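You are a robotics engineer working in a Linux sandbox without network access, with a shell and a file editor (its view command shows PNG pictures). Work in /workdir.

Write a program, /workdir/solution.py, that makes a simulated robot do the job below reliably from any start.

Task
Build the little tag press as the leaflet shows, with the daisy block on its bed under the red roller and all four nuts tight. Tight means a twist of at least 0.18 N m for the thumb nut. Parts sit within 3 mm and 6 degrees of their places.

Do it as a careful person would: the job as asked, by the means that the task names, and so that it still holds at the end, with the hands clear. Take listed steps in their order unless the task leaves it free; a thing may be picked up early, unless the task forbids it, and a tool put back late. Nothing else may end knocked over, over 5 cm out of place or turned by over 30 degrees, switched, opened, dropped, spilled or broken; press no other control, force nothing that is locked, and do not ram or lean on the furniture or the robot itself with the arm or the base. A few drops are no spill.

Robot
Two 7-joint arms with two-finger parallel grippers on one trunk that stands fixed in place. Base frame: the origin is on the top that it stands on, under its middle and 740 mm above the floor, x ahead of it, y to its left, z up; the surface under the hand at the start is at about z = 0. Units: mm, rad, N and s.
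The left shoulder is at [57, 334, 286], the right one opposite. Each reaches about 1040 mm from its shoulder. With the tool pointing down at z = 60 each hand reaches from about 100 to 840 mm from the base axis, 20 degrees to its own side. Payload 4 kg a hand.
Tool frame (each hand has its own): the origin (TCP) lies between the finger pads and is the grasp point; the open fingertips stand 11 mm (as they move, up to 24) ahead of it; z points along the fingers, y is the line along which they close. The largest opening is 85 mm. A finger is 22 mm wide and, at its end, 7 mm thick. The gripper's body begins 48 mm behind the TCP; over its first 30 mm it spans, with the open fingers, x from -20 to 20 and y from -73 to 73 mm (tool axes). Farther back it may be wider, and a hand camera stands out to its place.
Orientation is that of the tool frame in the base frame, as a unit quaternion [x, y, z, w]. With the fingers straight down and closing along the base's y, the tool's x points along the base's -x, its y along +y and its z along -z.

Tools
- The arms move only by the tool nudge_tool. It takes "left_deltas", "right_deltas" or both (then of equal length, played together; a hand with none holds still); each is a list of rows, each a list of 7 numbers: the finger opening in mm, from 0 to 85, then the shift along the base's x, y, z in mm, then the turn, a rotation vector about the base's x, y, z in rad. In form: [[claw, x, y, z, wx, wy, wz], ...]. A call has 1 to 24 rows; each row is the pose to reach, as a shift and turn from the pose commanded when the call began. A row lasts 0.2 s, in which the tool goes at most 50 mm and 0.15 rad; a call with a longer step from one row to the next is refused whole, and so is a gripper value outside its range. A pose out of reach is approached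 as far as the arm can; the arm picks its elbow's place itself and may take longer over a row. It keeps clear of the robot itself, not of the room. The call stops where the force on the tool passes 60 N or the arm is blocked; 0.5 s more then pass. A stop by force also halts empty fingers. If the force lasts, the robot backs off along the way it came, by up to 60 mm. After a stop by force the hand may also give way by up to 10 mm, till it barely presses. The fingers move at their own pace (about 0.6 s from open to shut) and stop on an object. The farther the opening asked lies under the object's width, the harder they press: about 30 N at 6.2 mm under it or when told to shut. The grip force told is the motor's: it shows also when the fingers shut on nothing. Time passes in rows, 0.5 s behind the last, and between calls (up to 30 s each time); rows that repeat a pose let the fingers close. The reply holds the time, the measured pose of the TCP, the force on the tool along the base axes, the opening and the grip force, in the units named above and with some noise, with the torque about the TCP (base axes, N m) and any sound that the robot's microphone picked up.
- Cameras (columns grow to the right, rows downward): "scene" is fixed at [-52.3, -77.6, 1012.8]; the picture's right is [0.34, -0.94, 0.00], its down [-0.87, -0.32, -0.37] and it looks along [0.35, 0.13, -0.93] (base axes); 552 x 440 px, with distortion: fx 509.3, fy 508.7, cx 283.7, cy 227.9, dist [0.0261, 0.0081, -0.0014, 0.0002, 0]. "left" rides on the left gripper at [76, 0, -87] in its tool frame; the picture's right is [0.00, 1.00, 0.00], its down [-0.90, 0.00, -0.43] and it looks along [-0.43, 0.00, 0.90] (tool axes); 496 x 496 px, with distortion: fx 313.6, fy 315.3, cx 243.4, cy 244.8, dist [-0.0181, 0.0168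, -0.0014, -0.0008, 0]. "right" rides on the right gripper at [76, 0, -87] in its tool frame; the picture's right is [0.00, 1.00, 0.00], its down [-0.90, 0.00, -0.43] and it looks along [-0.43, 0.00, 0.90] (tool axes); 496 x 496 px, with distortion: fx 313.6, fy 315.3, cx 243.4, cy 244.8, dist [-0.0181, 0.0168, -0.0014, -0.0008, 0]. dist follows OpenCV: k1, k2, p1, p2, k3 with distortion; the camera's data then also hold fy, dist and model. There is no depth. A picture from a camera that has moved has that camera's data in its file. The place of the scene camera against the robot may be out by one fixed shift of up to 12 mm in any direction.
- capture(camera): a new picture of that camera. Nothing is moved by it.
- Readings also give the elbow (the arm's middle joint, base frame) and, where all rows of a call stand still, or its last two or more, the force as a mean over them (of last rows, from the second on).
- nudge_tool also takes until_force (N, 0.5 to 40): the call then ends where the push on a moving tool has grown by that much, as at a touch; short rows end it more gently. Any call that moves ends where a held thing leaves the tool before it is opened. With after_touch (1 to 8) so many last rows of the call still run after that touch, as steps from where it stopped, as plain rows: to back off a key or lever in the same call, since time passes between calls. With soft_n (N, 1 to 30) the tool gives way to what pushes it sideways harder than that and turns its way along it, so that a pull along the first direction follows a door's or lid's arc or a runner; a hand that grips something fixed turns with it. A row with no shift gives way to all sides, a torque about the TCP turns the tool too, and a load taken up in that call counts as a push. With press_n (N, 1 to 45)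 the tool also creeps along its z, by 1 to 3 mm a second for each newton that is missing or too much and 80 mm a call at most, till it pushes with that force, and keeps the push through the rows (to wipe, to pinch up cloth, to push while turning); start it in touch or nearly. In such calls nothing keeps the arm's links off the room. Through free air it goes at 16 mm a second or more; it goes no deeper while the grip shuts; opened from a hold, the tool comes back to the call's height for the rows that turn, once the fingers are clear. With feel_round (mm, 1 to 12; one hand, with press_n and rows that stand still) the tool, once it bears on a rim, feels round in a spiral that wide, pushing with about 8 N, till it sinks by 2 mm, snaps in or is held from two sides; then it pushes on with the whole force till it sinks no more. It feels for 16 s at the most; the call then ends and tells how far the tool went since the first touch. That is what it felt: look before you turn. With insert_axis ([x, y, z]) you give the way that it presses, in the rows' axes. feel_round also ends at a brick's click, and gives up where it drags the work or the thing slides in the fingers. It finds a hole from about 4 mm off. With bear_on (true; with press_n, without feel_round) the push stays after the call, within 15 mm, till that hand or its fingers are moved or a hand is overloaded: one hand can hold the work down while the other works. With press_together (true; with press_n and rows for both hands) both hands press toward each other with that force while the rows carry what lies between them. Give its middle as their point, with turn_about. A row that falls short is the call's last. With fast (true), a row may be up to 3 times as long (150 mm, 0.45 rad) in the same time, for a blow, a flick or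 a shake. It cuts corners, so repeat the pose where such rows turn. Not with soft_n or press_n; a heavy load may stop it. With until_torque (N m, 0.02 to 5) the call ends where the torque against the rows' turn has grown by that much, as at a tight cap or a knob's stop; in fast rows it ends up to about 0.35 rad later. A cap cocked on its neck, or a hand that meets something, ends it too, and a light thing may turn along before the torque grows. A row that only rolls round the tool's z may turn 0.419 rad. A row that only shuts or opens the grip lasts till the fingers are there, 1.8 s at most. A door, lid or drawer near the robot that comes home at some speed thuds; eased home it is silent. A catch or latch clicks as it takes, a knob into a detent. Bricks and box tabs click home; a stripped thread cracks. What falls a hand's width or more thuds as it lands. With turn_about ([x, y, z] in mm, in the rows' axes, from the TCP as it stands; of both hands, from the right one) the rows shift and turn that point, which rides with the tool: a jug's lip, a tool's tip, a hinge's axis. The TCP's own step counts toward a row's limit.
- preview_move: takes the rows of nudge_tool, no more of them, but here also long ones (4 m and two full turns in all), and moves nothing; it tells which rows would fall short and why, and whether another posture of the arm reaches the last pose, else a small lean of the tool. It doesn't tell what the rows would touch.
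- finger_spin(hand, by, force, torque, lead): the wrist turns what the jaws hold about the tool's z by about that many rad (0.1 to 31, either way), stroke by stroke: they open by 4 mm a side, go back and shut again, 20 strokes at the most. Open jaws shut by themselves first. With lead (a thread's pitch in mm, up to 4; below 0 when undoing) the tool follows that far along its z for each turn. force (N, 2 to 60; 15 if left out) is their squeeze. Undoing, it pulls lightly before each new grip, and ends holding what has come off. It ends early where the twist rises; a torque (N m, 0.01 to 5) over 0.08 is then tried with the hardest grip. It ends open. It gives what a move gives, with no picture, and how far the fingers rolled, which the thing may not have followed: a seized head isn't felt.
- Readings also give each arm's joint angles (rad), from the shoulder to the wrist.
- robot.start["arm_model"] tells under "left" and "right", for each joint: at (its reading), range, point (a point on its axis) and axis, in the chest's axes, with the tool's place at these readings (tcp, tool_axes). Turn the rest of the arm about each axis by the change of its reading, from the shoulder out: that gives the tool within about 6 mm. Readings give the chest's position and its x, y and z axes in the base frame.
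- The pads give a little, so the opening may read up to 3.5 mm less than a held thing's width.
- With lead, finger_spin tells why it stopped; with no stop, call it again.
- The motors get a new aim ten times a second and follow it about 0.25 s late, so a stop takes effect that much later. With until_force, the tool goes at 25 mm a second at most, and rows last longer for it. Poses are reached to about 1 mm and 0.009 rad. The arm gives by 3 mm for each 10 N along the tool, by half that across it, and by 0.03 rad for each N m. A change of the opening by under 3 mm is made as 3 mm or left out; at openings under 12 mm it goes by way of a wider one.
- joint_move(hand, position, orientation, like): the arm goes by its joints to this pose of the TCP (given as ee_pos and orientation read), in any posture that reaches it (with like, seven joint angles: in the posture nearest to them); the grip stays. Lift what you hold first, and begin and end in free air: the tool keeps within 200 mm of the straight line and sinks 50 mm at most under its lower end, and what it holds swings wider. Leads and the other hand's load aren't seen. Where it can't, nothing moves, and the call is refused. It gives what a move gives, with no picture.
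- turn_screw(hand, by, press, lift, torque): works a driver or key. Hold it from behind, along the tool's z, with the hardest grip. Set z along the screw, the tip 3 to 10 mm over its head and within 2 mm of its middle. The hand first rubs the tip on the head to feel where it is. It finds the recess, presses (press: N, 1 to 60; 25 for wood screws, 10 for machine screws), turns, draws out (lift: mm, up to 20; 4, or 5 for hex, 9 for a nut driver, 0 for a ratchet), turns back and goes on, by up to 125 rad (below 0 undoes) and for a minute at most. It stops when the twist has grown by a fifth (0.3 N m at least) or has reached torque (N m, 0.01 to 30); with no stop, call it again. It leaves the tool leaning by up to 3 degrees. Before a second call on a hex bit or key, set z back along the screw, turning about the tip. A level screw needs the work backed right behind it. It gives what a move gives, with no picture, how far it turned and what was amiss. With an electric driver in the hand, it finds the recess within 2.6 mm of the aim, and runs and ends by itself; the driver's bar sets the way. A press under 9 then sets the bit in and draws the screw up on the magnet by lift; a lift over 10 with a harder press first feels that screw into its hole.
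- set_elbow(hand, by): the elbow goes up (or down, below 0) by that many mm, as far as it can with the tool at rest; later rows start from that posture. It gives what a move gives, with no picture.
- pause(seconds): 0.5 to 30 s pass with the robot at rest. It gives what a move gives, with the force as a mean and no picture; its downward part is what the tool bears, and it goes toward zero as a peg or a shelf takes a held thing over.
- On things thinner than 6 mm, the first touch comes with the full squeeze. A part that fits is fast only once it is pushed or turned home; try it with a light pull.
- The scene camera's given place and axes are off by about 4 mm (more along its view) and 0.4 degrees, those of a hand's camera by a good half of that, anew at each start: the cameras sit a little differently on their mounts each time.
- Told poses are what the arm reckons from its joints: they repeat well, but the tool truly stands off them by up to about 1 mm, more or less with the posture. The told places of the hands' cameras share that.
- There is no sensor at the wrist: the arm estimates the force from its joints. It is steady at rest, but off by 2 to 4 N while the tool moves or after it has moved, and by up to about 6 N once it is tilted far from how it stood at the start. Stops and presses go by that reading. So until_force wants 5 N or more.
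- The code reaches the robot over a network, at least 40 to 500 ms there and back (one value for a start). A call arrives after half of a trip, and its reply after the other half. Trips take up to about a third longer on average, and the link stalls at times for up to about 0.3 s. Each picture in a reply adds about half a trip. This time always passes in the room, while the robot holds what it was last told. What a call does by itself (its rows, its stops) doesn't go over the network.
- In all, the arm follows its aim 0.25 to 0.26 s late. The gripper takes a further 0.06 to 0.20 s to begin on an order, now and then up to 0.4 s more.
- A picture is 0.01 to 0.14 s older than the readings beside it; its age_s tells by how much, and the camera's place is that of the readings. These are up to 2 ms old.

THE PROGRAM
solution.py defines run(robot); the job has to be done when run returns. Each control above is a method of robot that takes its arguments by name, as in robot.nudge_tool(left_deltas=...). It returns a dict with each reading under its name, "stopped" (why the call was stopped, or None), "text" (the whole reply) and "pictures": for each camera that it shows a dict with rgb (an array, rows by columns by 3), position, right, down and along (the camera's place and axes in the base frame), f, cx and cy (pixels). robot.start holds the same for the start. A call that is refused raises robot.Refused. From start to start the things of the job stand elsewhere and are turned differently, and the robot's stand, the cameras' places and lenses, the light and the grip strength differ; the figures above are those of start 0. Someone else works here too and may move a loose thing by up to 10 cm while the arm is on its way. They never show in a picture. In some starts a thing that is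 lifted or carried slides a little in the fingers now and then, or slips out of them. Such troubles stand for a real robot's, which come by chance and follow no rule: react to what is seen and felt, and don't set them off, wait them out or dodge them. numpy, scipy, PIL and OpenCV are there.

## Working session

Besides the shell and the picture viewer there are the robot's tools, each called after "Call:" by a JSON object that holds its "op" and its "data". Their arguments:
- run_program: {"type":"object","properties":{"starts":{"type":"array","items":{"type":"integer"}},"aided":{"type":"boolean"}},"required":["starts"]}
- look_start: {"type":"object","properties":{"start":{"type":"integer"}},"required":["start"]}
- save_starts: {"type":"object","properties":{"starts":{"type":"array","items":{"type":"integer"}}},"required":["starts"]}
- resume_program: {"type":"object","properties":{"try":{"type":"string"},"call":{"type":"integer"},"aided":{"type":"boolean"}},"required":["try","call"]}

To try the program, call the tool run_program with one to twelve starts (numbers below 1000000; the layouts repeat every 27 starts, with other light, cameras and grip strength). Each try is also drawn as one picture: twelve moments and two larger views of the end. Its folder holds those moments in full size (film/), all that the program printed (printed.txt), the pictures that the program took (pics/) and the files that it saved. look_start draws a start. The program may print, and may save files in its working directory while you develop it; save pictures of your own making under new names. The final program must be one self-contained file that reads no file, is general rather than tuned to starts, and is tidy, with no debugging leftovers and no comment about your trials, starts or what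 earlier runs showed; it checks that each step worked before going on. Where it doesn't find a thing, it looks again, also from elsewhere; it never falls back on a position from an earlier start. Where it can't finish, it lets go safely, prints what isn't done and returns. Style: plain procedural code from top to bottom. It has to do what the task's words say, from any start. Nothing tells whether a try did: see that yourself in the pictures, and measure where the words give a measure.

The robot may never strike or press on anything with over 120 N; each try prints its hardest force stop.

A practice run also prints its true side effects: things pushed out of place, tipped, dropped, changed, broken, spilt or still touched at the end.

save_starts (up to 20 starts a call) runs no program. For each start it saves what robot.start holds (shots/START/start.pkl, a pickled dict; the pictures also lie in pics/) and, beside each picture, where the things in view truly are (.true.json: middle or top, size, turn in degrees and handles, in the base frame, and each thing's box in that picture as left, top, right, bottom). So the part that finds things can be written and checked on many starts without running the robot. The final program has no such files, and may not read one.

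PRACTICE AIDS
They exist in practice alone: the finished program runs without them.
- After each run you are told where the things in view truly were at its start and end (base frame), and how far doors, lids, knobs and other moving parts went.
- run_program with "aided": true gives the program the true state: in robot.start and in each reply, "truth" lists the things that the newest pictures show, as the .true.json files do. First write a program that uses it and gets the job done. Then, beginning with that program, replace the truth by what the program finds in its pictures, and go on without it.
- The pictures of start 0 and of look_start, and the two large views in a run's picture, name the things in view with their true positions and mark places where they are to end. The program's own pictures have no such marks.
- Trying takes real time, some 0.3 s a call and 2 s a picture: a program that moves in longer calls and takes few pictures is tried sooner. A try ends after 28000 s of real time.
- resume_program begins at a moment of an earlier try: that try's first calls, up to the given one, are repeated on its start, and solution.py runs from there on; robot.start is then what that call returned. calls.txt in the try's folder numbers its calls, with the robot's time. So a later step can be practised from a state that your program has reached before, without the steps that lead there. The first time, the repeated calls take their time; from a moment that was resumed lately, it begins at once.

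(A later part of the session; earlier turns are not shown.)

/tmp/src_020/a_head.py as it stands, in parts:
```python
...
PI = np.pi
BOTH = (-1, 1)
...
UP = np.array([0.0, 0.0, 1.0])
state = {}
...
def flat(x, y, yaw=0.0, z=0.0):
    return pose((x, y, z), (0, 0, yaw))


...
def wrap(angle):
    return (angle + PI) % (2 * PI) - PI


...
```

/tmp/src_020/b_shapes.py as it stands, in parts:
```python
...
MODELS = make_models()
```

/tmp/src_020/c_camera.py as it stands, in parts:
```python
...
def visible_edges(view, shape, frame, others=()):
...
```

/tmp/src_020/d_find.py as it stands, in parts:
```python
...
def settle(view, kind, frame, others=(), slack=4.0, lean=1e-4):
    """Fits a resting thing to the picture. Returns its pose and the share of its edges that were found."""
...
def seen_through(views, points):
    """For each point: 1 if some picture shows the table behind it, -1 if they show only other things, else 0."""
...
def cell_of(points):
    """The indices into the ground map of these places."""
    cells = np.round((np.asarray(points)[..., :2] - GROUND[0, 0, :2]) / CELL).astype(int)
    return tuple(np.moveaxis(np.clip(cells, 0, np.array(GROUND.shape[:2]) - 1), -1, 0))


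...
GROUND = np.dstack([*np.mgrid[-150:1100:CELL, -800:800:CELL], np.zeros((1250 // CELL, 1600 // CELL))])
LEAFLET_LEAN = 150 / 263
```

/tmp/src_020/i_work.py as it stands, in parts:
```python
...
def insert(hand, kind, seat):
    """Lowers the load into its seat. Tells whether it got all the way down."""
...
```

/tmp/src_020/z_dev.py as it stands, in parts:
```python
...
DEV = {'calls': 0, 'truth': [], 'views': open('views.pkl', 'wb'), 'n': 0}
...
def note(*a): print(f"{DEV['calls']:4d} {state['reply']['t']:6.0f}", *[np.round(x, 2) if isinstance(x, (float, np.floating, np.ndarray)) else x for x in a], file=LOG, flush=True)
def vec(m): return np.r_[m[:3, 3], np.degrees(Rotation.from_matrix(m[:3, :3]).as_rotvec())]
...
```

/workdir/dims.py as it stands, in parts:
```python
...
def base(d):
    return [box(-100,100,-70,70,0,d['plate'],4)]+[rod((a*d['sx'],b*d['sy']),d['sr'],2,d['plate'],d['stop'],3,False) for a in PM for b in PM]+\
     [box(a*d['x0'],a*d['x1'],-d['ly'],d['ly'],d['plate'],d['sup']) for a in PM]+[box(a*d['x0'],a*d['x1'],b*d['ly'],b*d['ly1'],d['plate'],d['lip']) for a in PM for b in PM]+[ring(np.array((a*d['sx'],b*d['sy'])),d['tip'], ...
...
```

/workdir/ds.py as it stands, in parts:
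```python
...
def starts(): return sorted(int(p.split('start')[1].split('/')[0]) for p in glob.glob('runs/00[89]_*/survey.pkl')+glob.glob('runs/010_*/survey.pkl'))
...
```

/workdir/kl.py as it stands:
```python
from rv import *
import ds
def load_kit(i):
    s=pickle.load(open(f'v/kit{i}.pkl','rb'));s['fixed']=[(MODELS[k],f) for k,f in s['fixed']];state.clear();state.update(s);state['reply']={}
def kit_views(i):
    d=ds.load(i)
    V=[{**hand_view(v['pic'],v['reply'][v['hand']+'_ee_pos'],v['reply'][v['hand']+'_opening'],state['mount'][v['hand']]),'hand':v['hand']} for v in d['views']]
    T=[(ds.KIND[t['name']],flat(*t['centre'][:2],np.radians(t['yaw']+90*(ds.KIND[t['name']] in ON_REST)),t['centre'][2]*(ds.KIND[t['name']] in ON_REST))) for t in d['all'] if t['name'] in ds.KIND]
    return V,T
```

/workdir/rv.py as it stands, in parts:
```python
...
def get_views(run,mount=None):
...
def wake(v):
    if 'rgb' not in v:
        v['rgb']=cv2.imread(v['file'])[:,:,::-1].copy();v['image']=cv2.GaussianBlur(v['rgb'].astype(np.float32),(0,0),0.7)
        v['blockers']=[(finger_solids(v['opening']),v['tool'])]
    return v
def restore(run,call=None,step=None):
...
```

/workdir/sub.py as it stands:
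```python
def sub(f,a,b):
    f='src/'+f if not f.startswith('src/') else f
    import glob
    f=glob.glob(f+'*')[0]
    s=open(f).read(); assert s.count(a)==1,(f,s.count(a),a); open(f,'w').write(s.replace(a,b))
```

View /tmp/s.png

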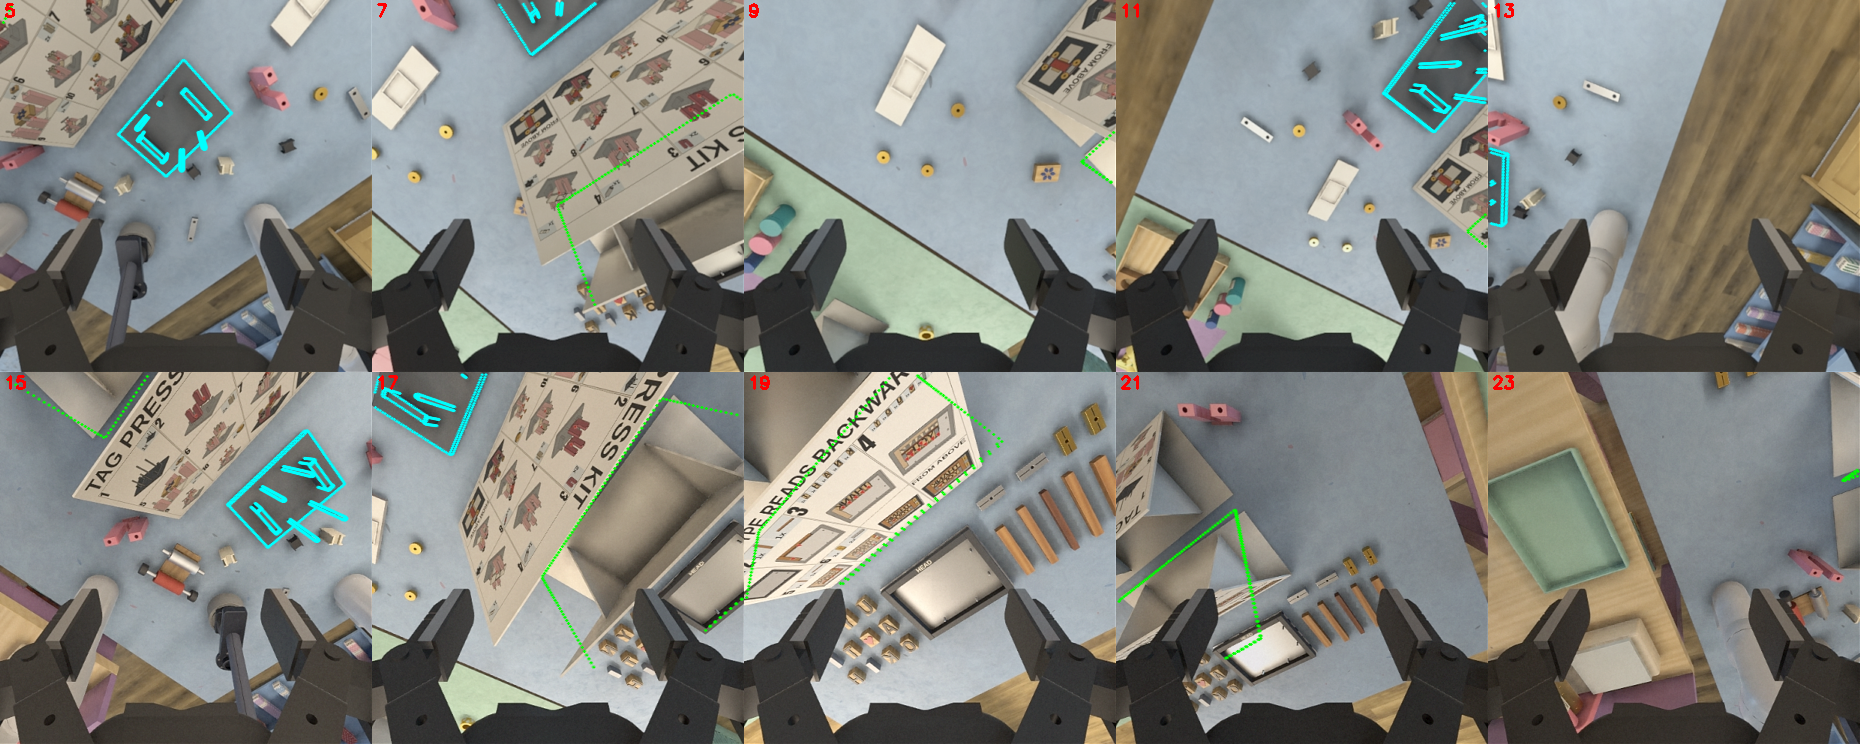

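```bash
cd /workdir; export OMP_NUM_THREADS=1 OPENBLAS_NUM_THREADS=1; python ds.py | cut -c1-260; cat plotlay.py | head -20
```

```text
0 16 
1 17 
2 17 
3 16 
4 16 
5 17 
6 17 
7 16 
8 16 
9 17 
10 17  leaflet [578.0, 87.0] -88.0 base rel [ -10. -265.];
11 17  leaflet [562.0, 54.0] -88.0 base rel [  56. -282.];
12 16 
13 16 
14 16 
15 16 
16 16 
17 16 
18 16 
19 17  leaflet [575.0, 123.0] -87.0 base rel [  21. -235.];
21 16 
22 17  leaflet [599.0, 25.0] 178.0 base rel [ 101. -345.];
24 17 
25 17 
tag press base [(200.0, 140.0, 138.0)]
side frame [(74.0, 28.0, 100.0)]
bearing block [(30.0, 22.0, 50.0)]
pressure block [(30.0, 22.0, 19.0)]
bridge bar [(74.0, 16.0, 10.0)]
steel roller [(29.0, 29.0, 116.0)]
rubber roller [(31.0, 31.0, 160.0)]
press bed [(160.0, 56.0, 14.0)]
daisy relief block [(50.0, 38.0, 18.0)]
thumb nut [(26.0, 26.0, 15.0)]
leaflet [(420.0, 193.0, 265.0)]
embossing roller carrier plate [()]
tea tin [(44.0, 44.0, 64.0)]
import json,glob,numpy as np,cv2,pickle
def truth(i):
    out=[]
    for f in glob.glob(f'shots/{i}/pics/*.true.json'):
        for t in json.load(open(f))['things']:
            if not any(o['name']==t['name'] and o['centre']==t['centre'] for o in out): out.append(t)
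    return out
col={'tag press base':(60,60,60),'side frame':(150,100,255),'bearing block':(150,200,200),'pressure block':(0,0,0),'bridge bar':(160,160,160),'steel roller':(200,120,120),'rubber roller':(0,0,220),'press bed':(100,200,100),'daisy relief block':(255,0,0),'thumb nut':(0,170,220)}
if __name__=='__main__':
  tiles=[]
  for i in range(27):
    T=truth(i); s=0.22
    im=np.full((230,410,3),255,np.uint8)
    P=lambda x,y:(int(205-y*s),int(200-x*s))
    for y in(330,-330): cv2.circle(im,P(60,y),int(46*s),(0,128,0),1)
    cv2.circle(im,P(0,0),int(46*s),(0,128,0),1)
    for t in T:
        c=t['centre'];a=np.radians(t['yaw']);w,h=t['size'][:2]
        if t['tilt']>45: w,h=t['size'][0],t['size'][2]
        pts=[P(c[0]+np.cos(a)*u*w/2-np.sin(a)*v*h/2,c[1]+np.sin(a)*u*w/2+np.cos(a)*v*h/2) for u,v in((1,1),(1,-1),(-1,-1),(-1,1))]
```

```bash
cd /workdir; export OMP_NUM_THREADS=1 OPENBLAS_NUM_THREADS=1; cat > sv.py <<'E'
"""survey datasets: name -> views (state is set)"""
from kl import *
import os
def surveys():
    return [str(i) for i in ds.starts()]+sorted(p.split('/')[1] for p in glob.glob('runs/0[2-9]*') if glob.glob(p+'/pics/*.png') and glob.glob(p+'/state1_*'))
def load_survey(n):
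    if n.isdigit():
        load_kit(int(n));return kit_views(int(n))[0]
    state.clear();V=get_views(n);restore(n,step=1)
    vs=[wake(v) for v in V.values() if v['tool'][2,3]>360 and v['call']<30][:10]
    return vs
E
cat > l9.py <<'E'
from sv import *
import time
def cands(views,base):
    ranges = np.arange(0, 2 * PI, 0.05), np.arange(90, 450, 8), np.arange(-450, 451, 12)
    yaws, ahead, aside = (axis.ravel() for axis in np.meshgrid(*ranges))
    forward = np.c_[np.cos(yaws), np.sin(yaws)]
    sideways = forward[:, ::-1] * (-1, 1)
    feet = base[:2, 3] + ahead[:, None] * forward + aside[:, None] * sideways
    scores = np.zeros(len(feet));extra=np.zeros(len(feet))
    for height in (0, 80, 160):
        clear = seen_through(views, GROUND + height * UP)
        probes = [(14, y, -1) for y in range(-195, 196, 39)] + [(-14, y, 1) for y in range(-195, 196, 39)]
        probes += [(x, a * y, sign) for x in (14, 35) for a in BOTH for y, sign in ((196, -1), (226, 1))]
        for x, y, sign in probes:
            scores += sign * clear[cell_of(feet + (x + height * LEAFLET_LEAN) * forward + y * sideways)]
        if height:
          for x in (-80,-160):
            for y in range(-195,196,78):
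                extra+=np.minimum(clear[cell_of(feet + (x + height * LEAFLET_LEAN) * forward + y * sideways)],0)
    out=[]
    s=scores.copy()
    for _ in range(3):
        b=s.argmax();out.append((scores[b],extra[b],flat(*feet[b],yaws[b])))
        s[(np.linalg.norm(feet-feet[b],axis=1)<100)&(np.abs(wrap(yaws-yaws[b]))<0.4)]=-1e9
    return out
for n in (sys.argv[1:] or surveys()):
    views=load_survey(n);t0=time.time();line=n
    for sc,ex,rough in cands(views,state['press']):
        near = sorted(views, key=lambda view: len(visible_edges(view, MODELS["leaflet"], rough)))[-3:]
        offsets = itertools.product((0, 10, 20), (-14, 0, 14), (-0.04, 0, 0.04), near)
        fitted = [settle(view, "leaflet", rough @ flat(x, y, yaw), slack=8)[0] for x, y, yaw, view in offsets]
        sh,f=max(((sum(settle(view, "leaflet", frame, slack=2)[1] for view in near)/3,frame) for frame in fitted),key=lambda e:e[0])
        line+=f" | {sc:.0f} {ex:.0f} sh {sh:.2f} {vec(f)[[0,1,5]].round()}"
    print(line,round(time.time()-t0),flush=True)
E
(python l9.py $(seq 0 19) 21 22 24 25 > /tmp/l9a.txt 2>&1 &) ; python l9.py $(cd runs; ls -d 020* 021*) > /tmp/l9b.txt 2>&1; sleep 100; cat /tmp/l9a.txt /tmp/l9b.txt
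```

```text
0 | 46 -3 sh 0.73 [486. 137.   2.] | 36 -3 sh 0.27 [ 140. -203.  177.] | 32 -1 sh 0.24 [169. 121. 179.] 7
1 | 70 -2 sh 0.73 [515. 132. -88.] | 40 -2 sh 0.54 [406. 129. -88.] | 38 -2 sh 0.34 [ 672.  142. -100.] 7
2 | 72 0 sh 0.71 [533. 129. -88.] | 46 -1 sh 0.60 [418. 125. -88.] | 42 -1 sh 0.67 [642. 132. -88.] 8
3 | 44 -6 sh 0.77 [471.   6.   2.] | 32 -9 sh 0.31 [533. -72.  21.] | 30 -3 sh 0.20 [153. 163. 176.] 7
4 | 50 -2 sh 0.75 [488. 108.  -1.] | 31 -9 sh 0.31 [  27.  170. -175.] | 30 -13 sh 0.39 [ -76.  427. -180.] 7
5 | 50 -4 sh 0.78 [489. 102.   0.] | 33 -11 sh 0.32 [  24.  171. -178.] | 32 -9 sh 0.23 [ 49. -47. 178.] 7
6 | 50 -1 sh 0.84 [369.  33.  45.] | 42 -2 sh 0.13 [-177.  126.   93.] | 36 -12 sh 0.26 [505.  65.  83.] 7
7 | 50 -5 sh 0.85 [475.  89.  -0.] | 35 -21 sh 0.34 [702.  58.   2.] | 30 -11 sh 0.28 [533. 118. -22.] 8
8 | 48 -6 sh 0.87 [473. 102.   2.] | 35 -21 sh 0.31 [701. 103.  -0.] | 28 -6 sh 0.26 [471. 142. -27.] 7
9 | 44 -18 sh 0.41 [573. 130.  45.] | 42 -4 sh 0.71 [408. -21.  48.] | 38 -17 sh 0.32 [469. 226. 138.] 7
10 | 48 -5 sh 0.73 [480.  83.   2.] | 36 -10 sh 0.24 [ 50. 165. 180.] | 31 -8 sh 0.13 [  40.   36. -176.] 6
11 | 48 -6 sh 0.74 [468.  50.   2.] | 32 -12 sh 0.31 [-89. 220. 109.] | 31 -2 sh 0.22 [ 142. -185. -175.] 7
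12 | 48 -4 sh 0.71 [ 459. -110.    0.] | 31 -3 sh 0.27 [ 149. -171. -175.] | 30 -9 sh 0.25 [  27. -171.  175.] 7
13 | 48 -6 sh 0.80 [467.  54.  -0.] | 35 -21 sh 0.30 [685.  69.  -0.] | 33 -8 sh 0.14 [ 42. -14. 178.] 7
14 | 48 -4 sh 0.62 [480.  41.  -3.] | 32 -9 sh 0.35 [  16. -175. -177.] | 30 -11 sh 0.31 [ 59. 168. 176.] 7
15 | 46 -1 sh 0.87 [519. -12. -85.] | 36 -2 sh 0.28 [ 99. 134. 175.] | 33 -2 sh 0.27 [  88. -147.  179.] 7
16 | 48 -5 sh 0.69 [453.  69.   1.] | 33 -8 sh 0.27 [ 24. 171. 175.] | 30 -15 sh 0.55 [ -75.  463. -180.] 6
17 | 46 -4 sh 0.72 [476.  38.   3.] | 30 0 sh 0.22 [ 557. -163.   43.] | 30 -1 sh 0.28 [375.  78.   3.] 8
18 | 48 -5 sh 0.60 [458.  29.   4.] | 28 -1 sh 0.16 [146. -52. 175.] | 28 -7 sh 0.45 [452. 141.   2.] 7
19 | 48 -5 sh 0.73 [476. 116.   4.] | 34 -22 sh 0.39 [697. 104.   4.] | 30 -11 sh 0.23 [528. 155. -22.] 7
21 | 50 0 sh 0.69 [418. -25.  44.] | 44 -16 sh 0.44 [579. 132.  45.] | 34 -20 sh 0.23 [535.  73.  69.] 7
22 | 72 0 sh 0.76 [601. 122. -92.] | 44 0 sh 0.68 [713. 119. -92.] | 40 0 sh 0.39 [492. 128. -91.] 7
24 | 48 -5 sh 0.68 [ 464. -207.   -4.] | 31 -9 sh 0.24 [  26. -175.  175.] | 29 0 sh 0.24 [ 115. -491. -177.] 6
25 | 48 -5 sh 0.80 [396.  -8.  43.] | 42 -20 sh 0.46 [573. 126.  43.] | 36 -3 sh 0.14 [ 187. -429. -136.] 7
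020_start0 | 46 -3 sh 0.73 [486. 137.   2.] | 37 -3 sh 0.26 [ 144. -225.  174.] | 33 0 sh 0.26 [ 170.  125. -180.] 7
020_start15 | 42 -1 sh 0.82 [517.  -9. -85.] | 37 -2 sh 0.24 [  86. -178.  178.] | 36 -2 sh 0.28 [ 99. 154. 177.] 7
020_start16 | 48 -4 sh 0.70 [452.  71.   1.] | 34 -8 sh 0.28 [  28.  162. -175.] | 30 -7 sh 0.27 [  41.   76. -174.] 7
020_start18 | 48 -5 sh 0.60 [453.  35.   3.] | 28 -2 sh 0.19 [ 158. -202. -174.] | 28 -7 sh 0.48 [452. 145.   2.] 8
020_start19 | 48 -5 sh 0.72 [476. 117.   3.] | 32 -22 sh 0.40 [697. 104.   4.] | 30 -11 sh 0.23 [533. 168. -22.] 7
020_start20 | 46 -7 sh 0.62 [464.  -5.  -1.] | 28 -7 sh 0.08 [  50.   42. -177.] | 26 -5 sh 0.38 [467.  99.  -1.] 7
020_start21 | 46 0 sh 0.66 [421. -27.  43.] | 44 -21 sh 0.44 [577. 129.  45.] | 32 -13 sh 0.24 [539.  26.  94.] 8
020_start22 | 72 0 sh 0.74 [601. 124. -91.] | 44 0 sh 0.43 [737. 116. -92.] | 42 0 sh 0.43 [490. 125. -91.] 8
020_start24 | 48 -5 sh 0.71 [ 464. -207.   -4.] | 31 -9 sh 0.25 [  15. -178. -180.] | 30 0 sh 0.18 [ 135. -561. -174.] 7
020_start25 | 48 -4 sh 0.79 [393.  -4.  43.] | 40 -19 sh 0.44 [569. 139.  45.] | 34 -4 sh 0.12 [ 149. -382. -129.] 7
020_start3 | 44 -5 sh 0.77 [472.   5.   2.] | 30 -5 sh 0.29 [ 496. -101.   25.] | 29 -4 sh 0.21 [149. 161. 175.] 8
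020_start9 | 46 -5 sh 0.85 [408. -16.  48.] | 42 -20 sh 0.48 [575. 123.  47.] | 36 -17 sh 0.31 [466. 218. 134.] 8
Traceback (most recent call last):
  File "/workdir/l9.py", line 27, in <module>
    views=load_survey(n);t0=time.time();line=n
  File "/workdir/sv.py", line 9, in load_survey
    state.clear();V=get_views(n);restore(n,step=1)
                                 ~~~~~~~^^^^^^^^^^
  File "/workdir/rv.py", line 33, in restore
    f=[f for f in fs if (int(f.split('_')[-1][:-4])<=call if step is None else f'state{step}_' in f)][-1]
      ~~~~~~~~~~~~~~~~~~~~~~~~~~~~~~~~~~~~~~~~~~~~~~~~~~~~~~~~~~~~~~~~~~~~~~~~~~~~~~~~~~~~~~~~~~~~~~~^^^^
IndexError: list index out of range
```

```bash
cd /workdir; export OMP_NUM_THREADS=1 OPENBLAS_NUM_THREADS=1; cat sub.py; cat > /tmp/e1.py <<'E'
import sys; sys.path.insert(0,'/workdir')
from sub import sub
sub('d_','''def find_leaflet(views, base):
    """The pose of the leaflet's foot edge, x pointing away from the base, which it faces."""
''','''def fit_leaflet(views, rough):
    """The share of the leaflet's edges that the pictures show near a rough pose, and its pose there."""
    near = sorted(views, key=lambda view: len(visible_edges(view, MODELS["leaflet"], rough)))[-3:]
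    offsets = itertools.product((0, 10, 20), (-14, 0, 14), (-0.04, 0, 0.04), near)
    fitted = [settle(view, "leaflet", rough @ flat(x, y, yaw), slack=8)[0] for x, y, yaw, view in offsets]
    return max(((np.mean([settle(view, "leaflet", frame, slack=2)[1] for view in near]), frame) for frame in fitted),
               key=lambda entry: entry[0])


def find_leaflet(views, base):
    """The pose of the leaflet's foot edge, x pointing away from the base, with nothing tall between the two."""
''')
sub('d_','''        for x, y, sign in probes:
            scores += sign * clear[cell_of(feet + (x + height * LEAFLET_LEAN) * forward + y * sideways)]
    best = scores.argmax()
    rough = flat(*feet[best], yaws[best])
    near = sorted(views, key=lambda view: len(visible_edges(view, MODELS["leaflet"], rough)))[-3:]
    offsets = itertools.product((0, 10, 20), (-14, 0, 14), (-0.04, 0, 0.04), near)
    fitted = [settle(view, "leaflet", rough @ flat(x, y, yaw), slack=8)[0] for x, y, yaw, view in offsets]
    return max(fitted, key=lambda frame: sum(settle(view, "leaflet", frame, slack=2)[1] for view in near))
''','''        probes += [(x, y, 1) for x in (-80, -160) for y in range(-195, 196, 78) if height]
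        for x, y, sign in probes:
            seen = clear[cell_of(feet + (x + height * LEAFLET_LEAN) * forward + y * sideways)]
            scores += sign * (np.minimum(seen, 0) if x < -50 else seen)
    candidates = []
    for _ in range(3):
        best = scores.argmax()
        share, frame = fit_leaflet(views, flat(*feet[best], yaws[best]))
        candidates.append((scores[best] + 40 * share, frame))
        scores[(np.linalg.norm(feet - feet[best], axis=1) < 100) & (np.abs(wrap(yaws - yaws[best])) < 0.4)] = -np.inf
    note("leaflet", [(round(rating), vec(frame)[[0, 1, 5]].round().tolist()) for rating, frame in candidates])  #DEV
    return max(candidates, key=lambda entry: entry[0])[1]
''')
E
python /tmp/e1.py; cat > l9.py <<'E'
from sv import *
for n in (sys.argv[1:] or surveys()):
    views=load_survey(n);print(n,end=' ');find_leaflet(views,state['press'])
E
(python l9.py $(seq 0 19) > /tmp/l9a.txt 2>&1 &) ; python l9.py 21 22 24 25 $(cd runs; ls -d 020*) > /tmp/l9b.txt 2>&1; sleep 35; cat /tmp/l9a.txt /tmp/l9b.txt
```

```text
def sub(f,a,b):
    f='src/'+f if not f.startswith('src/') else f
    import glob
    f=glob.glob(f+'*')[0]
    s=open(f).read(); assert s.count(a)==1,(f,s.count(a),a); open(f,'w').write(s.replace(a,b))
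0 leaflet [(72, [486.0, 137.0, 2.0]), (44, [143.0, -209.0, -178.0]), (42, [163.0, 124.0, -178.0])]
1 leaflet [(97, [515.0, 132.0, -88.0]), (60, [406.0, 129.0, -88.0]), (49, [672.0, 142.0, -100.0])]
2 leaflet [(101, [533.0, 129.0, -88.0]), (69, [418.0, 125.0, -88.0]), (68, [642.0, 132.0, -88.0])]
3 leaflet [(69, [471.0, 6.0, 2.0]), (35, [153.0, 163.0, 176.0]), (37, [505.0, -100.0, 26.0])]
4 leaflet [(78, [488.0, 108.0, -1.0]), (34, [431.0, 12.0, 3.0]), (28, [655.0, -366.0, -89.0])]
5 leaflet [(77, [489.0, 102.0, 0.0]), (39, [140.0, -72.0, 177.0]), (36, [142.0, 333.0, -178.0])]
6 leaflet [(83, [369.0, 33.0, 45.0]), (45, [-177.0, 126.0, 93.0]), (42, [337.0, -65.0, 74.0])]
7 leaflet [(79, [475.0, 89.0, -0.0]), (34, [135.0, -197.0, 176.0]), (32, [155.0, 97.0, 177.0])]
8 leaflet [(79, [474.0, 102.0, 3.0]), (34, [151.0, -171.0, -174.0]), (35, [171.0, -81.0, 174.0])]
9 leaflet [(75, [409.0, -19.0, 48.0]), (32, [207.0, -448.0, -138.0]), (36, [-96.0, 295.0, 92.0])]
10 leaflet [(74, [479.0, 81.0, 3.0]), (34, [150.0, -60.0, -178.0]), (35, [147.0, -168.0, -164.0])]
11 leaflet [(72, [468.0, 50.0, 2.0]), (38, [142.0, -185.0, -175.0]), (40, [128.0, -288.0, 168.0])]
12 leaflet [(72, [459.0, -110.0, 0.0]), (37, [143.0, -185.0, -178.0]), (37, [127.0, -360.0, 172.0])]
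13 leaflet [(74, [467.0, 54.0, -0.0]), (33, [143.0, -206.0, 168.0]), (31, [42.0, -14.0, 178.0])]
14 leaflet [(69, [480.0, 41.0, -3.0]), (39, [459.0, -464.0, -90.0]), (37, [483.0, 148.0, -33.0])]
15 leaflet [(80, [519.0, -12.0, -85.0]), (45, [99.0, 134.0, 175.0]), (42, [88.0, -147.0, 179.0])]
16 leaflet [(71, [453.0, 69.0, 1.0]), (35, [142.0, -176.0, -178.0]), (36, [24.0, 171.0, 175.0])]
17 leaflet [(71, [476.0, 38.0, 3.0]), (39, [557.0, -163.0, 43.0]), (40, [375.0, 78.0, 3.0])]
18 leaflet [(67, [458.0, 29.0, 4.0]), (34, [146.0, -52.0, 175.0]), (30, [145.0, 327.0, -171.0])]
19 leaflet [(73, [477.0, 119.0, 3.0]), (32, [138.0, -178.0, -177.0]), (29, [161.0, -70.0, 178.0])]
21 leaflet [(78, [418.0, -25.0, 44.0]), (38, [725.0, -290.0, -46.0]), (39, [192.0, -434.0, -135.0])]
22 leaflet [(102, [601.0, 122.0, -92.0]), (71, [713.0, 119.0, -92.0]), (56, [492.0, 128.0, -91.0])]
24 leaflet [(73, [464.0, -207.0, -4.0]), (39, [115.0, -491.0, -177.0]), (34, [131.0, -200.0, 180.0])]
25 leaflet [(78, [393.0, -4.0, 43.0]), (38, [187.0, -429.0, -136.0]), (36, [8.0, -238.0, -137.0])]
020_start0 leaflet [(72, [486.0, 137.0, 2.0]), (44, [144.0, -225.0, 174.0]), (44, [170.0, 125.0, -180.0])]
020_start15 leaflet [(74, [517.0, -9.0, -85.0]), (45, [86.0, -178.0, 178.0]), (45, [99.0, 154.0, 177.0])]
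020_start16 leaflet [(72, [452.0, 71.0, 1.0]), (37, [237.0, 313.0, 99.0]), (34, [166.0, -174.0, -174.0])]
020_start18 leaflet [(67, [453.0, 35.0, 3.0]), (34, [158.0, -202.0, -174.0]), (30, [138.0, 320.0, -174.0])]
020_start19 leaflet [(72, [478.0, 119.0, 3.0]), (33, [151.0, -166.0, -173.0]), (30, [161.0, -71.0, 178.0])]
020_start20 leaflet [(66, [466.0, -6.0, -1.0]), (31, [152.0, -183.0, -180.0]), (31, [164.0, -2.0, -179.0])]
020_start21 leaflet [(73, [421.0, -27.0, 43.0]), (38, [722.0, -290.0, -49.0]), (36, [180.0, -427.0, -138.0])]
020_start22 leaflet [(102, [601.0, 124.0, -91.0]), (61, [737.0, 116.0, -92.0]), (59, [490.0, 125.0, -91.0])]
020_start24 leaflet [(73, [464.0, -207.0, -4.0]), (37, [135.0, -561.0, -174.0]), (32, [149.0, -207.0, -178.0])]
020_start25 leaflet [(76, [393.0, -4.0, 43.0]), (35, [149.0, -382.0, -129.0]), (37, [7.0, -236.0, -136.0])]
020_start3 leaflet [(70, [472.0, 5.0, 2.0]), (34, [195.0, -249.0, -111.0]), (37, [496.0, -101.0, 25.0])]
020_start9 leaflet [(75, [408.0, -16.0, 48.0]), (36, [219.0, -463.0, -135.0]), (35, [14.0, -236.0, -133.0])]
```

```bash
cd /workdir; grep -h "move ends" runs/02[01]_*/log.txt runs/017_*/log.txt | grep -v "the push" | cut -c1-250 | sed 's/^ *[0-9]* *[0-9]* //' | awk '{k=substr($0,1,70); c[k]++; if(c[k]<=2) print}' | head -50; grep -c "by the joints" runs/02*/log.txt runs/017*/log.txt
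```

```text
move ends {'stopped': 'stopped in row 9 (left hand): the force on the tool changed by as much as w', 'stopped in row 9 (left hand)': "the force on the tool changed by as much as was asked; the commanded pose now lies on the row's line, as
move ends {'stopped': 'stopped in row 9 (left hand): the force on the tool changed by as much as w', 'stopped in row 9 (left hand)': "the force on the tool changed by as much as was asked; the commanded pose now lies on the row's line, as
move ends {'stopped': None} [ 2.12 -0.97  8.51  0.2   0.3  -0.16]
move ends {'stopped': 'stopped in row 6 (left hand): the force on the tool changed by as much as w', 'stopped in row 6 (left hand)': "the force on the tool changed by as much as was asked; the commanded pose now lies on the row's line, as
move ends {'stopped': 'stopped in row 9 (right hand): the force on the tool changed by as much as ', 'stopped in row 9 (right hand)': "the force on the tool changed by as much as was asked; the commanded pose now lies on the row's line, a
move ends {'stopped': 'stopped in row 9 (right hand): the force on the tool changed by as much as ', 'stopped in row 9 (right hand)': "the force on the tool changed by as much as was asked; the commanded pose now lies on the row's line, a
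move ends {'stopped': None} [-0.33  0.11 10.1   0.23 -0.23  0.11]
move ends {'stopped': None} [ 0.4  -1.38  4.99  0.11  0.   -0.11]
move ends {'stopped': 'stopped in row 8 (right hand): the force on the tool changed by as much as ', 'stopped in row 8 (right hand)': "the force on the tool changed by as much as was asked; the commanded pose now lies on the row's line, a
move ends {'stopped': 'stopped in row 4 (left hand): the force on the tool changed by as much as w', 'stopped in row 4 (left hand)': "the force on the tool changed by as much as was asked; the commanded pose now lies on the row's line, as
move ends {'stopped': 'stopped in row 8 (left hand): the force on the tool changed by as much as w', 'stopped in row 8 (left hand)': "the force on the tool changed by as much as was asked; the commanded pose now lies on the row's line, as
move ends {'stopped': 'stopped in row 8 (right hand): the force on the tool changed by as much as ', 'stopped in row 8 (right hand)': "the force on the tool changed by as much as was asked; the commanded pose now lies on the row's line, a
move ends {'stopped': 'stopped in row 4 (right hand): the force on the tool changed by as much as ', 'stopped in row 4 (right hand)': "the force on the tool changed by as much as was asked; the commanded pose now lies on the row's line, a
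move ends {'stopped': 'stopped in row 2 (left hand): the force on the tool changed by as much as w', 'stopped in row 2 (left hand)': "the force on the tool changed by as much as was asked; the commanded pose now lies on the row's line, as
move ends {'stopped': 'stopped in row 3 (left hand): the force on the tool changed by as much as w', 'stopped in row 3 (left hand)': "the force on the tool changed by as much as was asked; the commanded pose now lies on the row's line, as
move ends {'stopped': 'stopped in row 5 (left hand): the force on the tool changed by as much as w', 'stopped in row 5 (left hand)': "the force on the tool changed by as much as was asked; the commanded pose now lies on the row's line, as
move ends {'stopped': 'stopped in row 5 (right hand): the force on the tool changed by as much as ', 'stopped in row 5 (right hand)': "the force on the tool changed by as much as was asked; the commanded pose now lies on the row's line, a
move ends {'stopped': 'stopped in row 8 (left hand): the force on the tool changed by as much as w', 'stopped in row 8 (left hand)': "the force on the tool changed by as much as was asked; the commanded pose now lies on the row's line, as
move ends {'stopped': None} [-0.6   0.33 18.4  -0.    0.   -0.  ]
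move ends {'stopped': 'stopped in row 10 (right hand): the force on the tool changed by as much as', 'stopped in row 10 (right hand)': "the force on the tool changed by as much as was asked; the commanded pose now lies on the row's line, 
move ends {'stopped': 'stopped in row 4 (right hand): the force on the tool changed by as much as ', 'stopped in row 4 (right hand)': "the force on the tool changed by as much as was asked; the commanded pose now lies on the row's line, a
move ends {'stopped': None, 'left hand out of reach, approached as far as the arm can': 'row 5 (row 5: joint 7 at its end (1 is at the shoulder); short by 2.0 mm and 0.122 rad)'} [ 19.77   4.57  -1.43   9.21 -10.7  -54.67]
move ends {'stopped': None, 'left hand out of reach, approached as far as the arm can': 'row 1 (row 1: joint 7 at its end (1 is at the shoulder); short by 30.0 mm and 0.087 rad)'} [ 13.06 -14.99 304.6   14.77  -5.9   -0.44]
move ends {'stopped': 'stopped in row 7 (left hand): the force on the tool changed by as much as w', 'stopped in row 7 (left hand)': "the force on the tool changed by as much as was asked; the commanded pose now lies on the row's line, as
move ends {'stopped': 'stopped in row 5 (right hand): the force on the tool changed by as much as ', 'stopped in row 5 (right hand)': "the force on the tool changed by as much as was asked; the commanded pose now lies on the row's line, a
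move ends {'stopped': 'stopped in row 5 (left hand): the force on the tool changed by as much as w', 'stopped in row 5 (left hand)': "the force on the tool changed by as much as was asked; the commanded pose now lies on the row's line, as
move ends {'stopped': 'stopped in row 6 (right hand): the force on the tool changed by as much as ', 'stopped in row 6 (right hand)': "the force on the tool changed by as much as was asked; the commanded pose now lies on the row's line, a
move ends {'stopped': 'stopped in row 4 (left hand): the force on the tool changed by as much as w', 'stopped in row 4 (left hand)': "the force on the tool changed by as much as was asked; the commanded pose now lies on the row's line, as
move ends {'stopped': 'stopped in row 6 (left hand): the force on the tool changed by as much as w', 'stopped in row 6 (left hand)': "the force on the tool changed by as much as was asked; the commanded pose now lies on the row's line, as
move ends {'stopped': 'stopped in row 7 (left hand): the force on the tool changed by as much as w', 'stopped in row 7 (left hand)': "the force on the tool changed by as much as was asked; the commanded pose now lies on the row's line, as
move ends {'stopped': 'stopped in row 2 (right hand): the force on the tool changed by as much as ', 'stopped in row 2 (right hand)': "the force on the tool changed by as much as was asked; the commanded pose now lies on the row's line, a
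move ends {'stopped': None} [ 1.32 -1.65  6.15  0.1  -0.11 -0.13]
move ends {'stopped': 'stopped in row 2 (right hand): the force on the tool changed by as much as ', 'stopped in row 2 (right hand)': "the force on the tool changed by as much as was asked; the commanded pose now lies on the row's line, a
move ends {'stopped': 'stopped in row 10 (right hand): the force on the tool changed by as much as', 'stopped in row 10 (right hand)': "the force on the tool changed by as much as was asked; the commanded pose now lies on the row's line, 
move ends {'stopped': 'stopped in row 6 (right hand): the force on the tool changed by as much as ', 'stopped in row 6 (right hand)': "the force on the tool changed by as much as was asked; the commanded pose now lies on the row's line, a
move ends {'stopped': 'stopped in row 7 (right hand): the force on the tool changed by as much as ', 'stopped in row 7 (right hand)': "the force on the tool changed by as much as was asked; the commanded pose now lies on the row's line, a
move ends {'stopped': 'stopped in row 3 (right hand): the force on the tool changed by as much as ', 'stopped in row 3 (right hand)': "the force on the tool changed by as much as was asked; the commanded pose now lies on the row's line, a
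move ends {'stopped': None} [ 0.51  0.06 23.9   0.    0.   -0.  ]
move ends {'stopped': None} [ 0.59  1.09 25.85 -0.37 -0.39  0.37]
move ends {'stopped': None} [-0.14 -0.81  5.02  0.21  0.1  -0.02]
move ends {'stopped': None} [ 1.06  0.6  25.22  0.15 -0.08 -0.1 ]
move ends {'stopped': 'stopped in row 10 (left hand): the force on the tool changed by as much as ', 'stopped in row 10 (left hand)': "the force on the tool changed by as much as was asked; the commanded pose now lies on the row's line, a
move ends {'stopped': None} [ 1.25  0.88 25.97 -0.23 -0.03 -0.02]
move ends {'stopped': None} [ 2.23  0.52 25.66 -0.16  0.34  0.45]
move ends {'stopped': None} [ 1.79  0.34 25.34 -0.22  0.   -0.14]
move ends {'stopped': None} [-0.47 -0.31 25.    0.04 -0.16  0.  ]
move ends {'stopped': 'stopped in row 3 (left hand): the force on the tool changed by as much as w', 'stopped in row 3 (left hand)': "the force on the tool changed by as much as was asked; the commanded pose now lies on the row's line, as
move ends {'stopped': 'stopped in row 10 (left hand): the force on the tool changed by as much as ', 'stopped in row 10 (left hand)': "the force on the tool changed by as much as was asked; the commanded pose now lies on the row's line, a
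move ends {'stopped': None} [ 1.02 -0.3   5.89  0.11  0.34 -0.  ]
move ends {'stopped': None} [ 3.19 -0.47  5.87  0.    0.11  0.11]
runs/020_start0/log.txt:0
runs/020_start15/log.txt:0
runs/020_start16/log.txt:0
runs/020_start18/log.txt:9
runs/020_start19/log.txt:0
runs/020_start20/log.txt:0
runs/020_start21/log.txt:0
runs/020_start22/log.txt:0
runs/020_start24/log.txt:0
runs/020_start25/log.txt:0
runs/020_start3/log.txt:27
runs/020_start9/log.txt:0
runs/021_start21/log.txt:0
runs/021_start5/log.txt:0
runs/017_start10/log.txt:0
runs/017_start11/log.txt:0
runs/017_start13/log.txt:0
runs/017_start14/log.txt:0
runs/017_start16/log.txt:0
runs/017_start17/log.txt:0
runs/017_start2/log.txt:0
runs/017_start21/log.txt:0
runs/017_start26/log.txt:3
runs/017_start5/log.txt:0
runs/017_start7/log.txt:0
runs/017_start8/log.txt:0
```

```bash
cd /workdir; cat lg.py; grep -n -B4 -A8 "at its end\|joint" runs/020_start3/log.txt | cut -c1-260 | head -70
```

```text
"""compact log view: python lg.py RUN first_call last_call [regex to drop]"""
import sys,re
run,a,b=sys.argv[1],int(sys.argv[2]),int(sys.argv[3]);drop=sys.argv[4] if len(sys.argv)>4 else 'zzzz'
for l in open(f'runs/{run}/log.txt'):
    m=re.match(r'\s*(\d+)\s+(\d+) (.*)',l)
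    if not m: print(l.rstrip()[:200]);continue
    if a<=int(m[1])<=b and not re.search(drop,m[3]):
        t=re.sub(r'-?\d+\.\d*',lambda x:(f'{float(x[0]):.2f}'.rstrip('0').rstrip('.') if abs(float(x[0]))<1 else f'{float(x[0]):.1f}'.removesuffix('.0')),m[3])
        t=re.sub(r'\s+',' ',t).replace('[ ','[').replace(' ]',']').replace("{'stopped': ",'').replace('np.float64','')
        print(m[1],m[2] if 'SLIP' in t or '==' in t else '',re.sub(r"'stopped in row \d+ \(\w+ hand\): (.{32}).*",r'\1',t)[:200])
121- 129    307 way left 11 140.0
122- 131    311 identify frame 36 [(534, 0.92, [553.0, 357.0, 14.0, 59.0, -89.0, -84.0]), (531, 0.92, [553.0, 357.0, 14.0, 59.0, -89.0, -84.0]), (530, 0.92, [553.0, 357.0, 14.0, -82.0, -54.0, 51.0])]
123- 131    311 == plan frame left 57.84 [552.77 356.56  14.18  58.59 -89.16 -83.97] [  0.    10.4   69.28  94.15  94.15 -49.01] [210. 180.   0.   0.   0. -60.]
124- 131    311 way left 30 140.0
125: 134    328 move ends {'stopped': None, 'left hand out of reach, approached as far as the arm can': 'row 7 (row 7: joint 7 at its end (1 is at the shoulder); short by 2.0 mm and 0.157 rad)'} [ 22.67 -12.69  -9.73  -5.7   -3.15  44.03]
126: 134    328 by the joints
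127- 134    328 way left 37 410.0
128- 136    334 elbow up 210.2 [-136.1  200.9  206.1] [ 0.51  0.63 -0.44  0.21  0.13 -0.05] 3.4
129- 141    350 way left 38 410.4
130: 145    365 move ends {'stopped': None, 'left hand out of reach, approached as far as the arm can': 'row 5 (row 5: joint 7 at its end (1 is at the shoulder); short by 2.0 mm and 0.14 rad)'} [ 86.31 -41.14 -12.38  -2.51  -5.02  60.35]
131- 145    365 == plan frame left 58.04 [552.77 356.56  14.18  58.59 -89.16 -83.97] [  0.    10.4   69.28  94.15 -94.15  49.01] [ 390. -140.    0.    0.    0.   90.]
132- 145    365 way left 15 138.6
133- 147    373 elbow up 141.87 [-106.   134.9  139. ] [-0.55  0.35 -0.27 -0.01  0.11 -0.02] 2.5
134- 149    374 confirm frame [ 0.57 -0.09 -0.87  0.    0.01 -0.  ] 0.89 0.82
135- 150    379 at grip [-0.18  0.72 -0.22  0.   -0.03  0.15] [-1.2  0.1 -1.4]
136- 151    381 gripped 74.0 33.0
137- 152    381 gauge frame [ 0.61 -0.12  0.03 -0.09 -0.06  0.02] 0.74 [-0.48  0.05  0.72  0.02 -0.28  0.06] 0.77
138- 154    383 load frame [ 0.04 -0.04 -0.   -0.07 -0.02  0.15] 0.81 [ 0.03 -0.   -0.04 -0.    0.01  0.  ] 0.81 
139- 154    383 way left 32 272.0
140: 155    388 move ends {'stopped': None, 'left hand out of reach, approached as far as the arm can': 'row 14 (row 14: joint 7 at its end (1 is at the shoulder); short by 17.0 mm and 0.122 rad)'} [-16.93   3.77  -1.6   -0.57   0.46   6.78]
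141: 155    388 by the joints
142- 155    388 way left 37 410.0
143- 158    397 elbow up 75.47 [-85.2 -97.9  71.9] [ 0.17 -0.03 -0.33 -0.02  0.02 -0.07] 2.0
144- 160    402 elbow up 62.5 [-68.  -90.9  60.9] [-0.51  0.91  0.39  0.14  0.1  -0.1 ] 2.0
145: 161    405 move ends {'stopped': None, 'left hand out of reach, approached as far as the arm can': 'row 9 (row 9: joint 6, 7 at its end (1 is at the shoulder); short by 10.0 mm and 0.07 rad)'} [  0.21   3.21  56.43   3.02   1.01 -25.86]
146- 161    405 put away
147- 161    405 way left 16 322.9
148: 162    406 move ends {'stopped': None, 'left hand out of reach, approached as far as the arm can': 'row 4 (row 4: joint 6, 7 at its end (1 is at the shoulder); short by 13.0 mm and 0.035 rad)'} [119.94 -51.26 -19.35   6.18 -31.07  -9.02]
149: 162    406 by the joints
150- 162    406 way left 10 410.0
151: 163    408 move ends {'stopped': None, 'left hand out of reach, approached as far as the arm can': 'row 3 (row 3: joint 6, 7 at its end (1 is at the shoulder); short by 24.0 mm and 0.07 rad)'} [ -0.17   1.39 128.8   -0.38  12.2   -0.31]
152- 163    408 way left 15 281.2
153: 164    409 move ends {'stopped': None, 'left hand out of reach, approached as far as the arm can': 'row 1 (row 1: joint 6, 7 at its end (1 is at the shoulder); short by 31.0 mm and 0.087 rad)'} [170.45 -45.63 -79.43  22.75 -40.02 -34.93]
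154: 164    409 by the joints
155: 165    410 move ends {'stopped': None, 'left hand out of reach, approached as far as the arm can': 'row 1 (row 1: joint 6, 7 at its end (1 is at the shoulder); short by 23.0 mm and 0.035 rad)'} [  1.08   1.74 125.1   -0.66  11.84   0.1 ]
156- 165    410 way left 53 284.9
157- 167    416 elbow up 210.3 [-134.1 -151.1  203.2] [ 0.22  0.03 -0.18  0.   -0.    0.  ] 2.8
158: 171    428 move ends {'stopped': None, 'left hand out of reach, approached as far as the arm can': 'row 9 (row 9: joint 5, 7 at its end (1 is at the shoulder); short by 1.0 mm and 0.087 rad)'} [ 0.74  6.95  5.85 -3.37  0.12 25.7 ]
159: 171    428 by the joints
160- 171    428 way left 37 410.0
161: 177    442 REFUSED joint_move it found no way there; nothing moved
162- 177    442 way left 52 410.5
163: 182    458 move ends {'stopped': None, 'left hand out of reach, approached as far as the arm can': 'row 6 (row 6: joint 5, 7 at its end (1 is at the shoulder); short by 14.0 mm and 0.122 rad)'} [-35.63  19.59  19.96  -5.49   0.25  48.82]
164: 182    458 by the joints
165- 182    458 way left 37 410.0
166: 188    472 REFUSED joint_move it found no way there; nothing moved
167- 188    472 way left 42 409.2
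168: 192    485 move ends {'stopped': None, 'left hand out of reach, approached as far as the arm can': 'row 9 (row 9: joint 5, 7 at its end (1 is at the shoulder); short by 7.0 mm and 0.07 rad)'} [-14.47 -30.69  10.95  -3.43  -1.75  25.64]
169: 192    485 by the joints
170- 192    485 way left 37 410.0
171: 197    499 move ends {'stopped': None, 'left hand out of reach, approached as far as the arm can': 'row 3 (row 3: joint 6, 7 at its end (1 is at the shoulder); short by 3.0 mm and 0.07 rad)'} [-1.12  0.91  3.1   0.18  0.44 -4.14]
172- 204    521 way left 6 217.95
173- 206    526 elbow up 131.31 [-117.   -40.8  116.1] [-0.09 -0.05 -0.4   0.    0.    0.1 ] 2.4
174- 207    526    TRUTH frame (429.0, -55.0, 11.0) 14.0 [74.0, 28.0, 100.0]
175- 207    526 way left 29 217.7
176- 212    537 hunt frame 300 [(0.6, [417.0, -6.0, 14.0, -15.0, 124.0, -117.0]), (0.32, [441.0, -103.0, 14.0, -93.0, -11.0, 11.0])] [[420.86404758766764, -39.46596465661406, 28.0]]
177- 212    537 way left 37 203.0
178- 216    550 elbow up 46.32 [-69.9 -39.1  43.9] [-0.57  0.16  0.27  0.   -0.   -0.11] 1.8
179: 217    552 move ends {'stopped': None, 'left hand out of reach, approached as far as the arm can': 'row 8 (row 8: joint 7 at its end (1 is at the shoulder); short by 2.0 mm and 0.087 rad)'} [  5.24   5.63  -0.22   1.26  -1.23 -32.96]
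180: 217    552 by the joints
181: 218    554 move ends {'stopped': None, 'left hand out of reach, approached as far as the arm can': 'row 2 (row 2: joint 6, 7 at its end (1 is at the shoulder); short by 39.0 mm and 0.017 rad)'} [ -0.47   2.26 231.6    2.05  -1.08  -0.41]
182- 218    554 way left 5 178.4
183: 219    554 move ends {'stopped': None, 'left hand out of reach, approached as far as the arm can': 'row 1 (row 1: joint 6, 7 at its end (1 is at the shoulder); short by 16.0 mm and 0.105 rad)'} [  6.37  11.07 -43.57   1.8   -1.5  -24.57]
184: 219    554 by the joints
185: 220    555 move ends {'stopped': None, 'left hand out of reach, approached as far as the arm can': 'row 1 (row 1: joint 6, 7 at its end (1 is at the shoulder); short by 20.0 mm and 0.0 rad)'} [  0.51   1.16 213.1    2.14  -0.99  -0.08]
186- 220    555 way left 11 196.9
187: 221    556 move ends {'stopped': None, 'left hand out of reach, approached as far as the arm can': 'row 1 (row 1: joint 6, 7 at its end (1 is at the shoulder); short by 10.0 mm and 0.122 rad)'} [ 18.     5.23 -62.17   0.88  -2.39 -84.64]
188: 221    556 by the joints
189: 222    557 move ends {'stopped': None, 'left hand out of reach, approached as far as the arm can': 'row 1 (row 1: joint 6, 7 at its end (1 is at the shoulder); short by 23.0 mm and 0.0 rad)'} [ -0.02   0.91 200.7    2.14  -0.99   0.08]
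190- 222    557 way left 4 209.3
```

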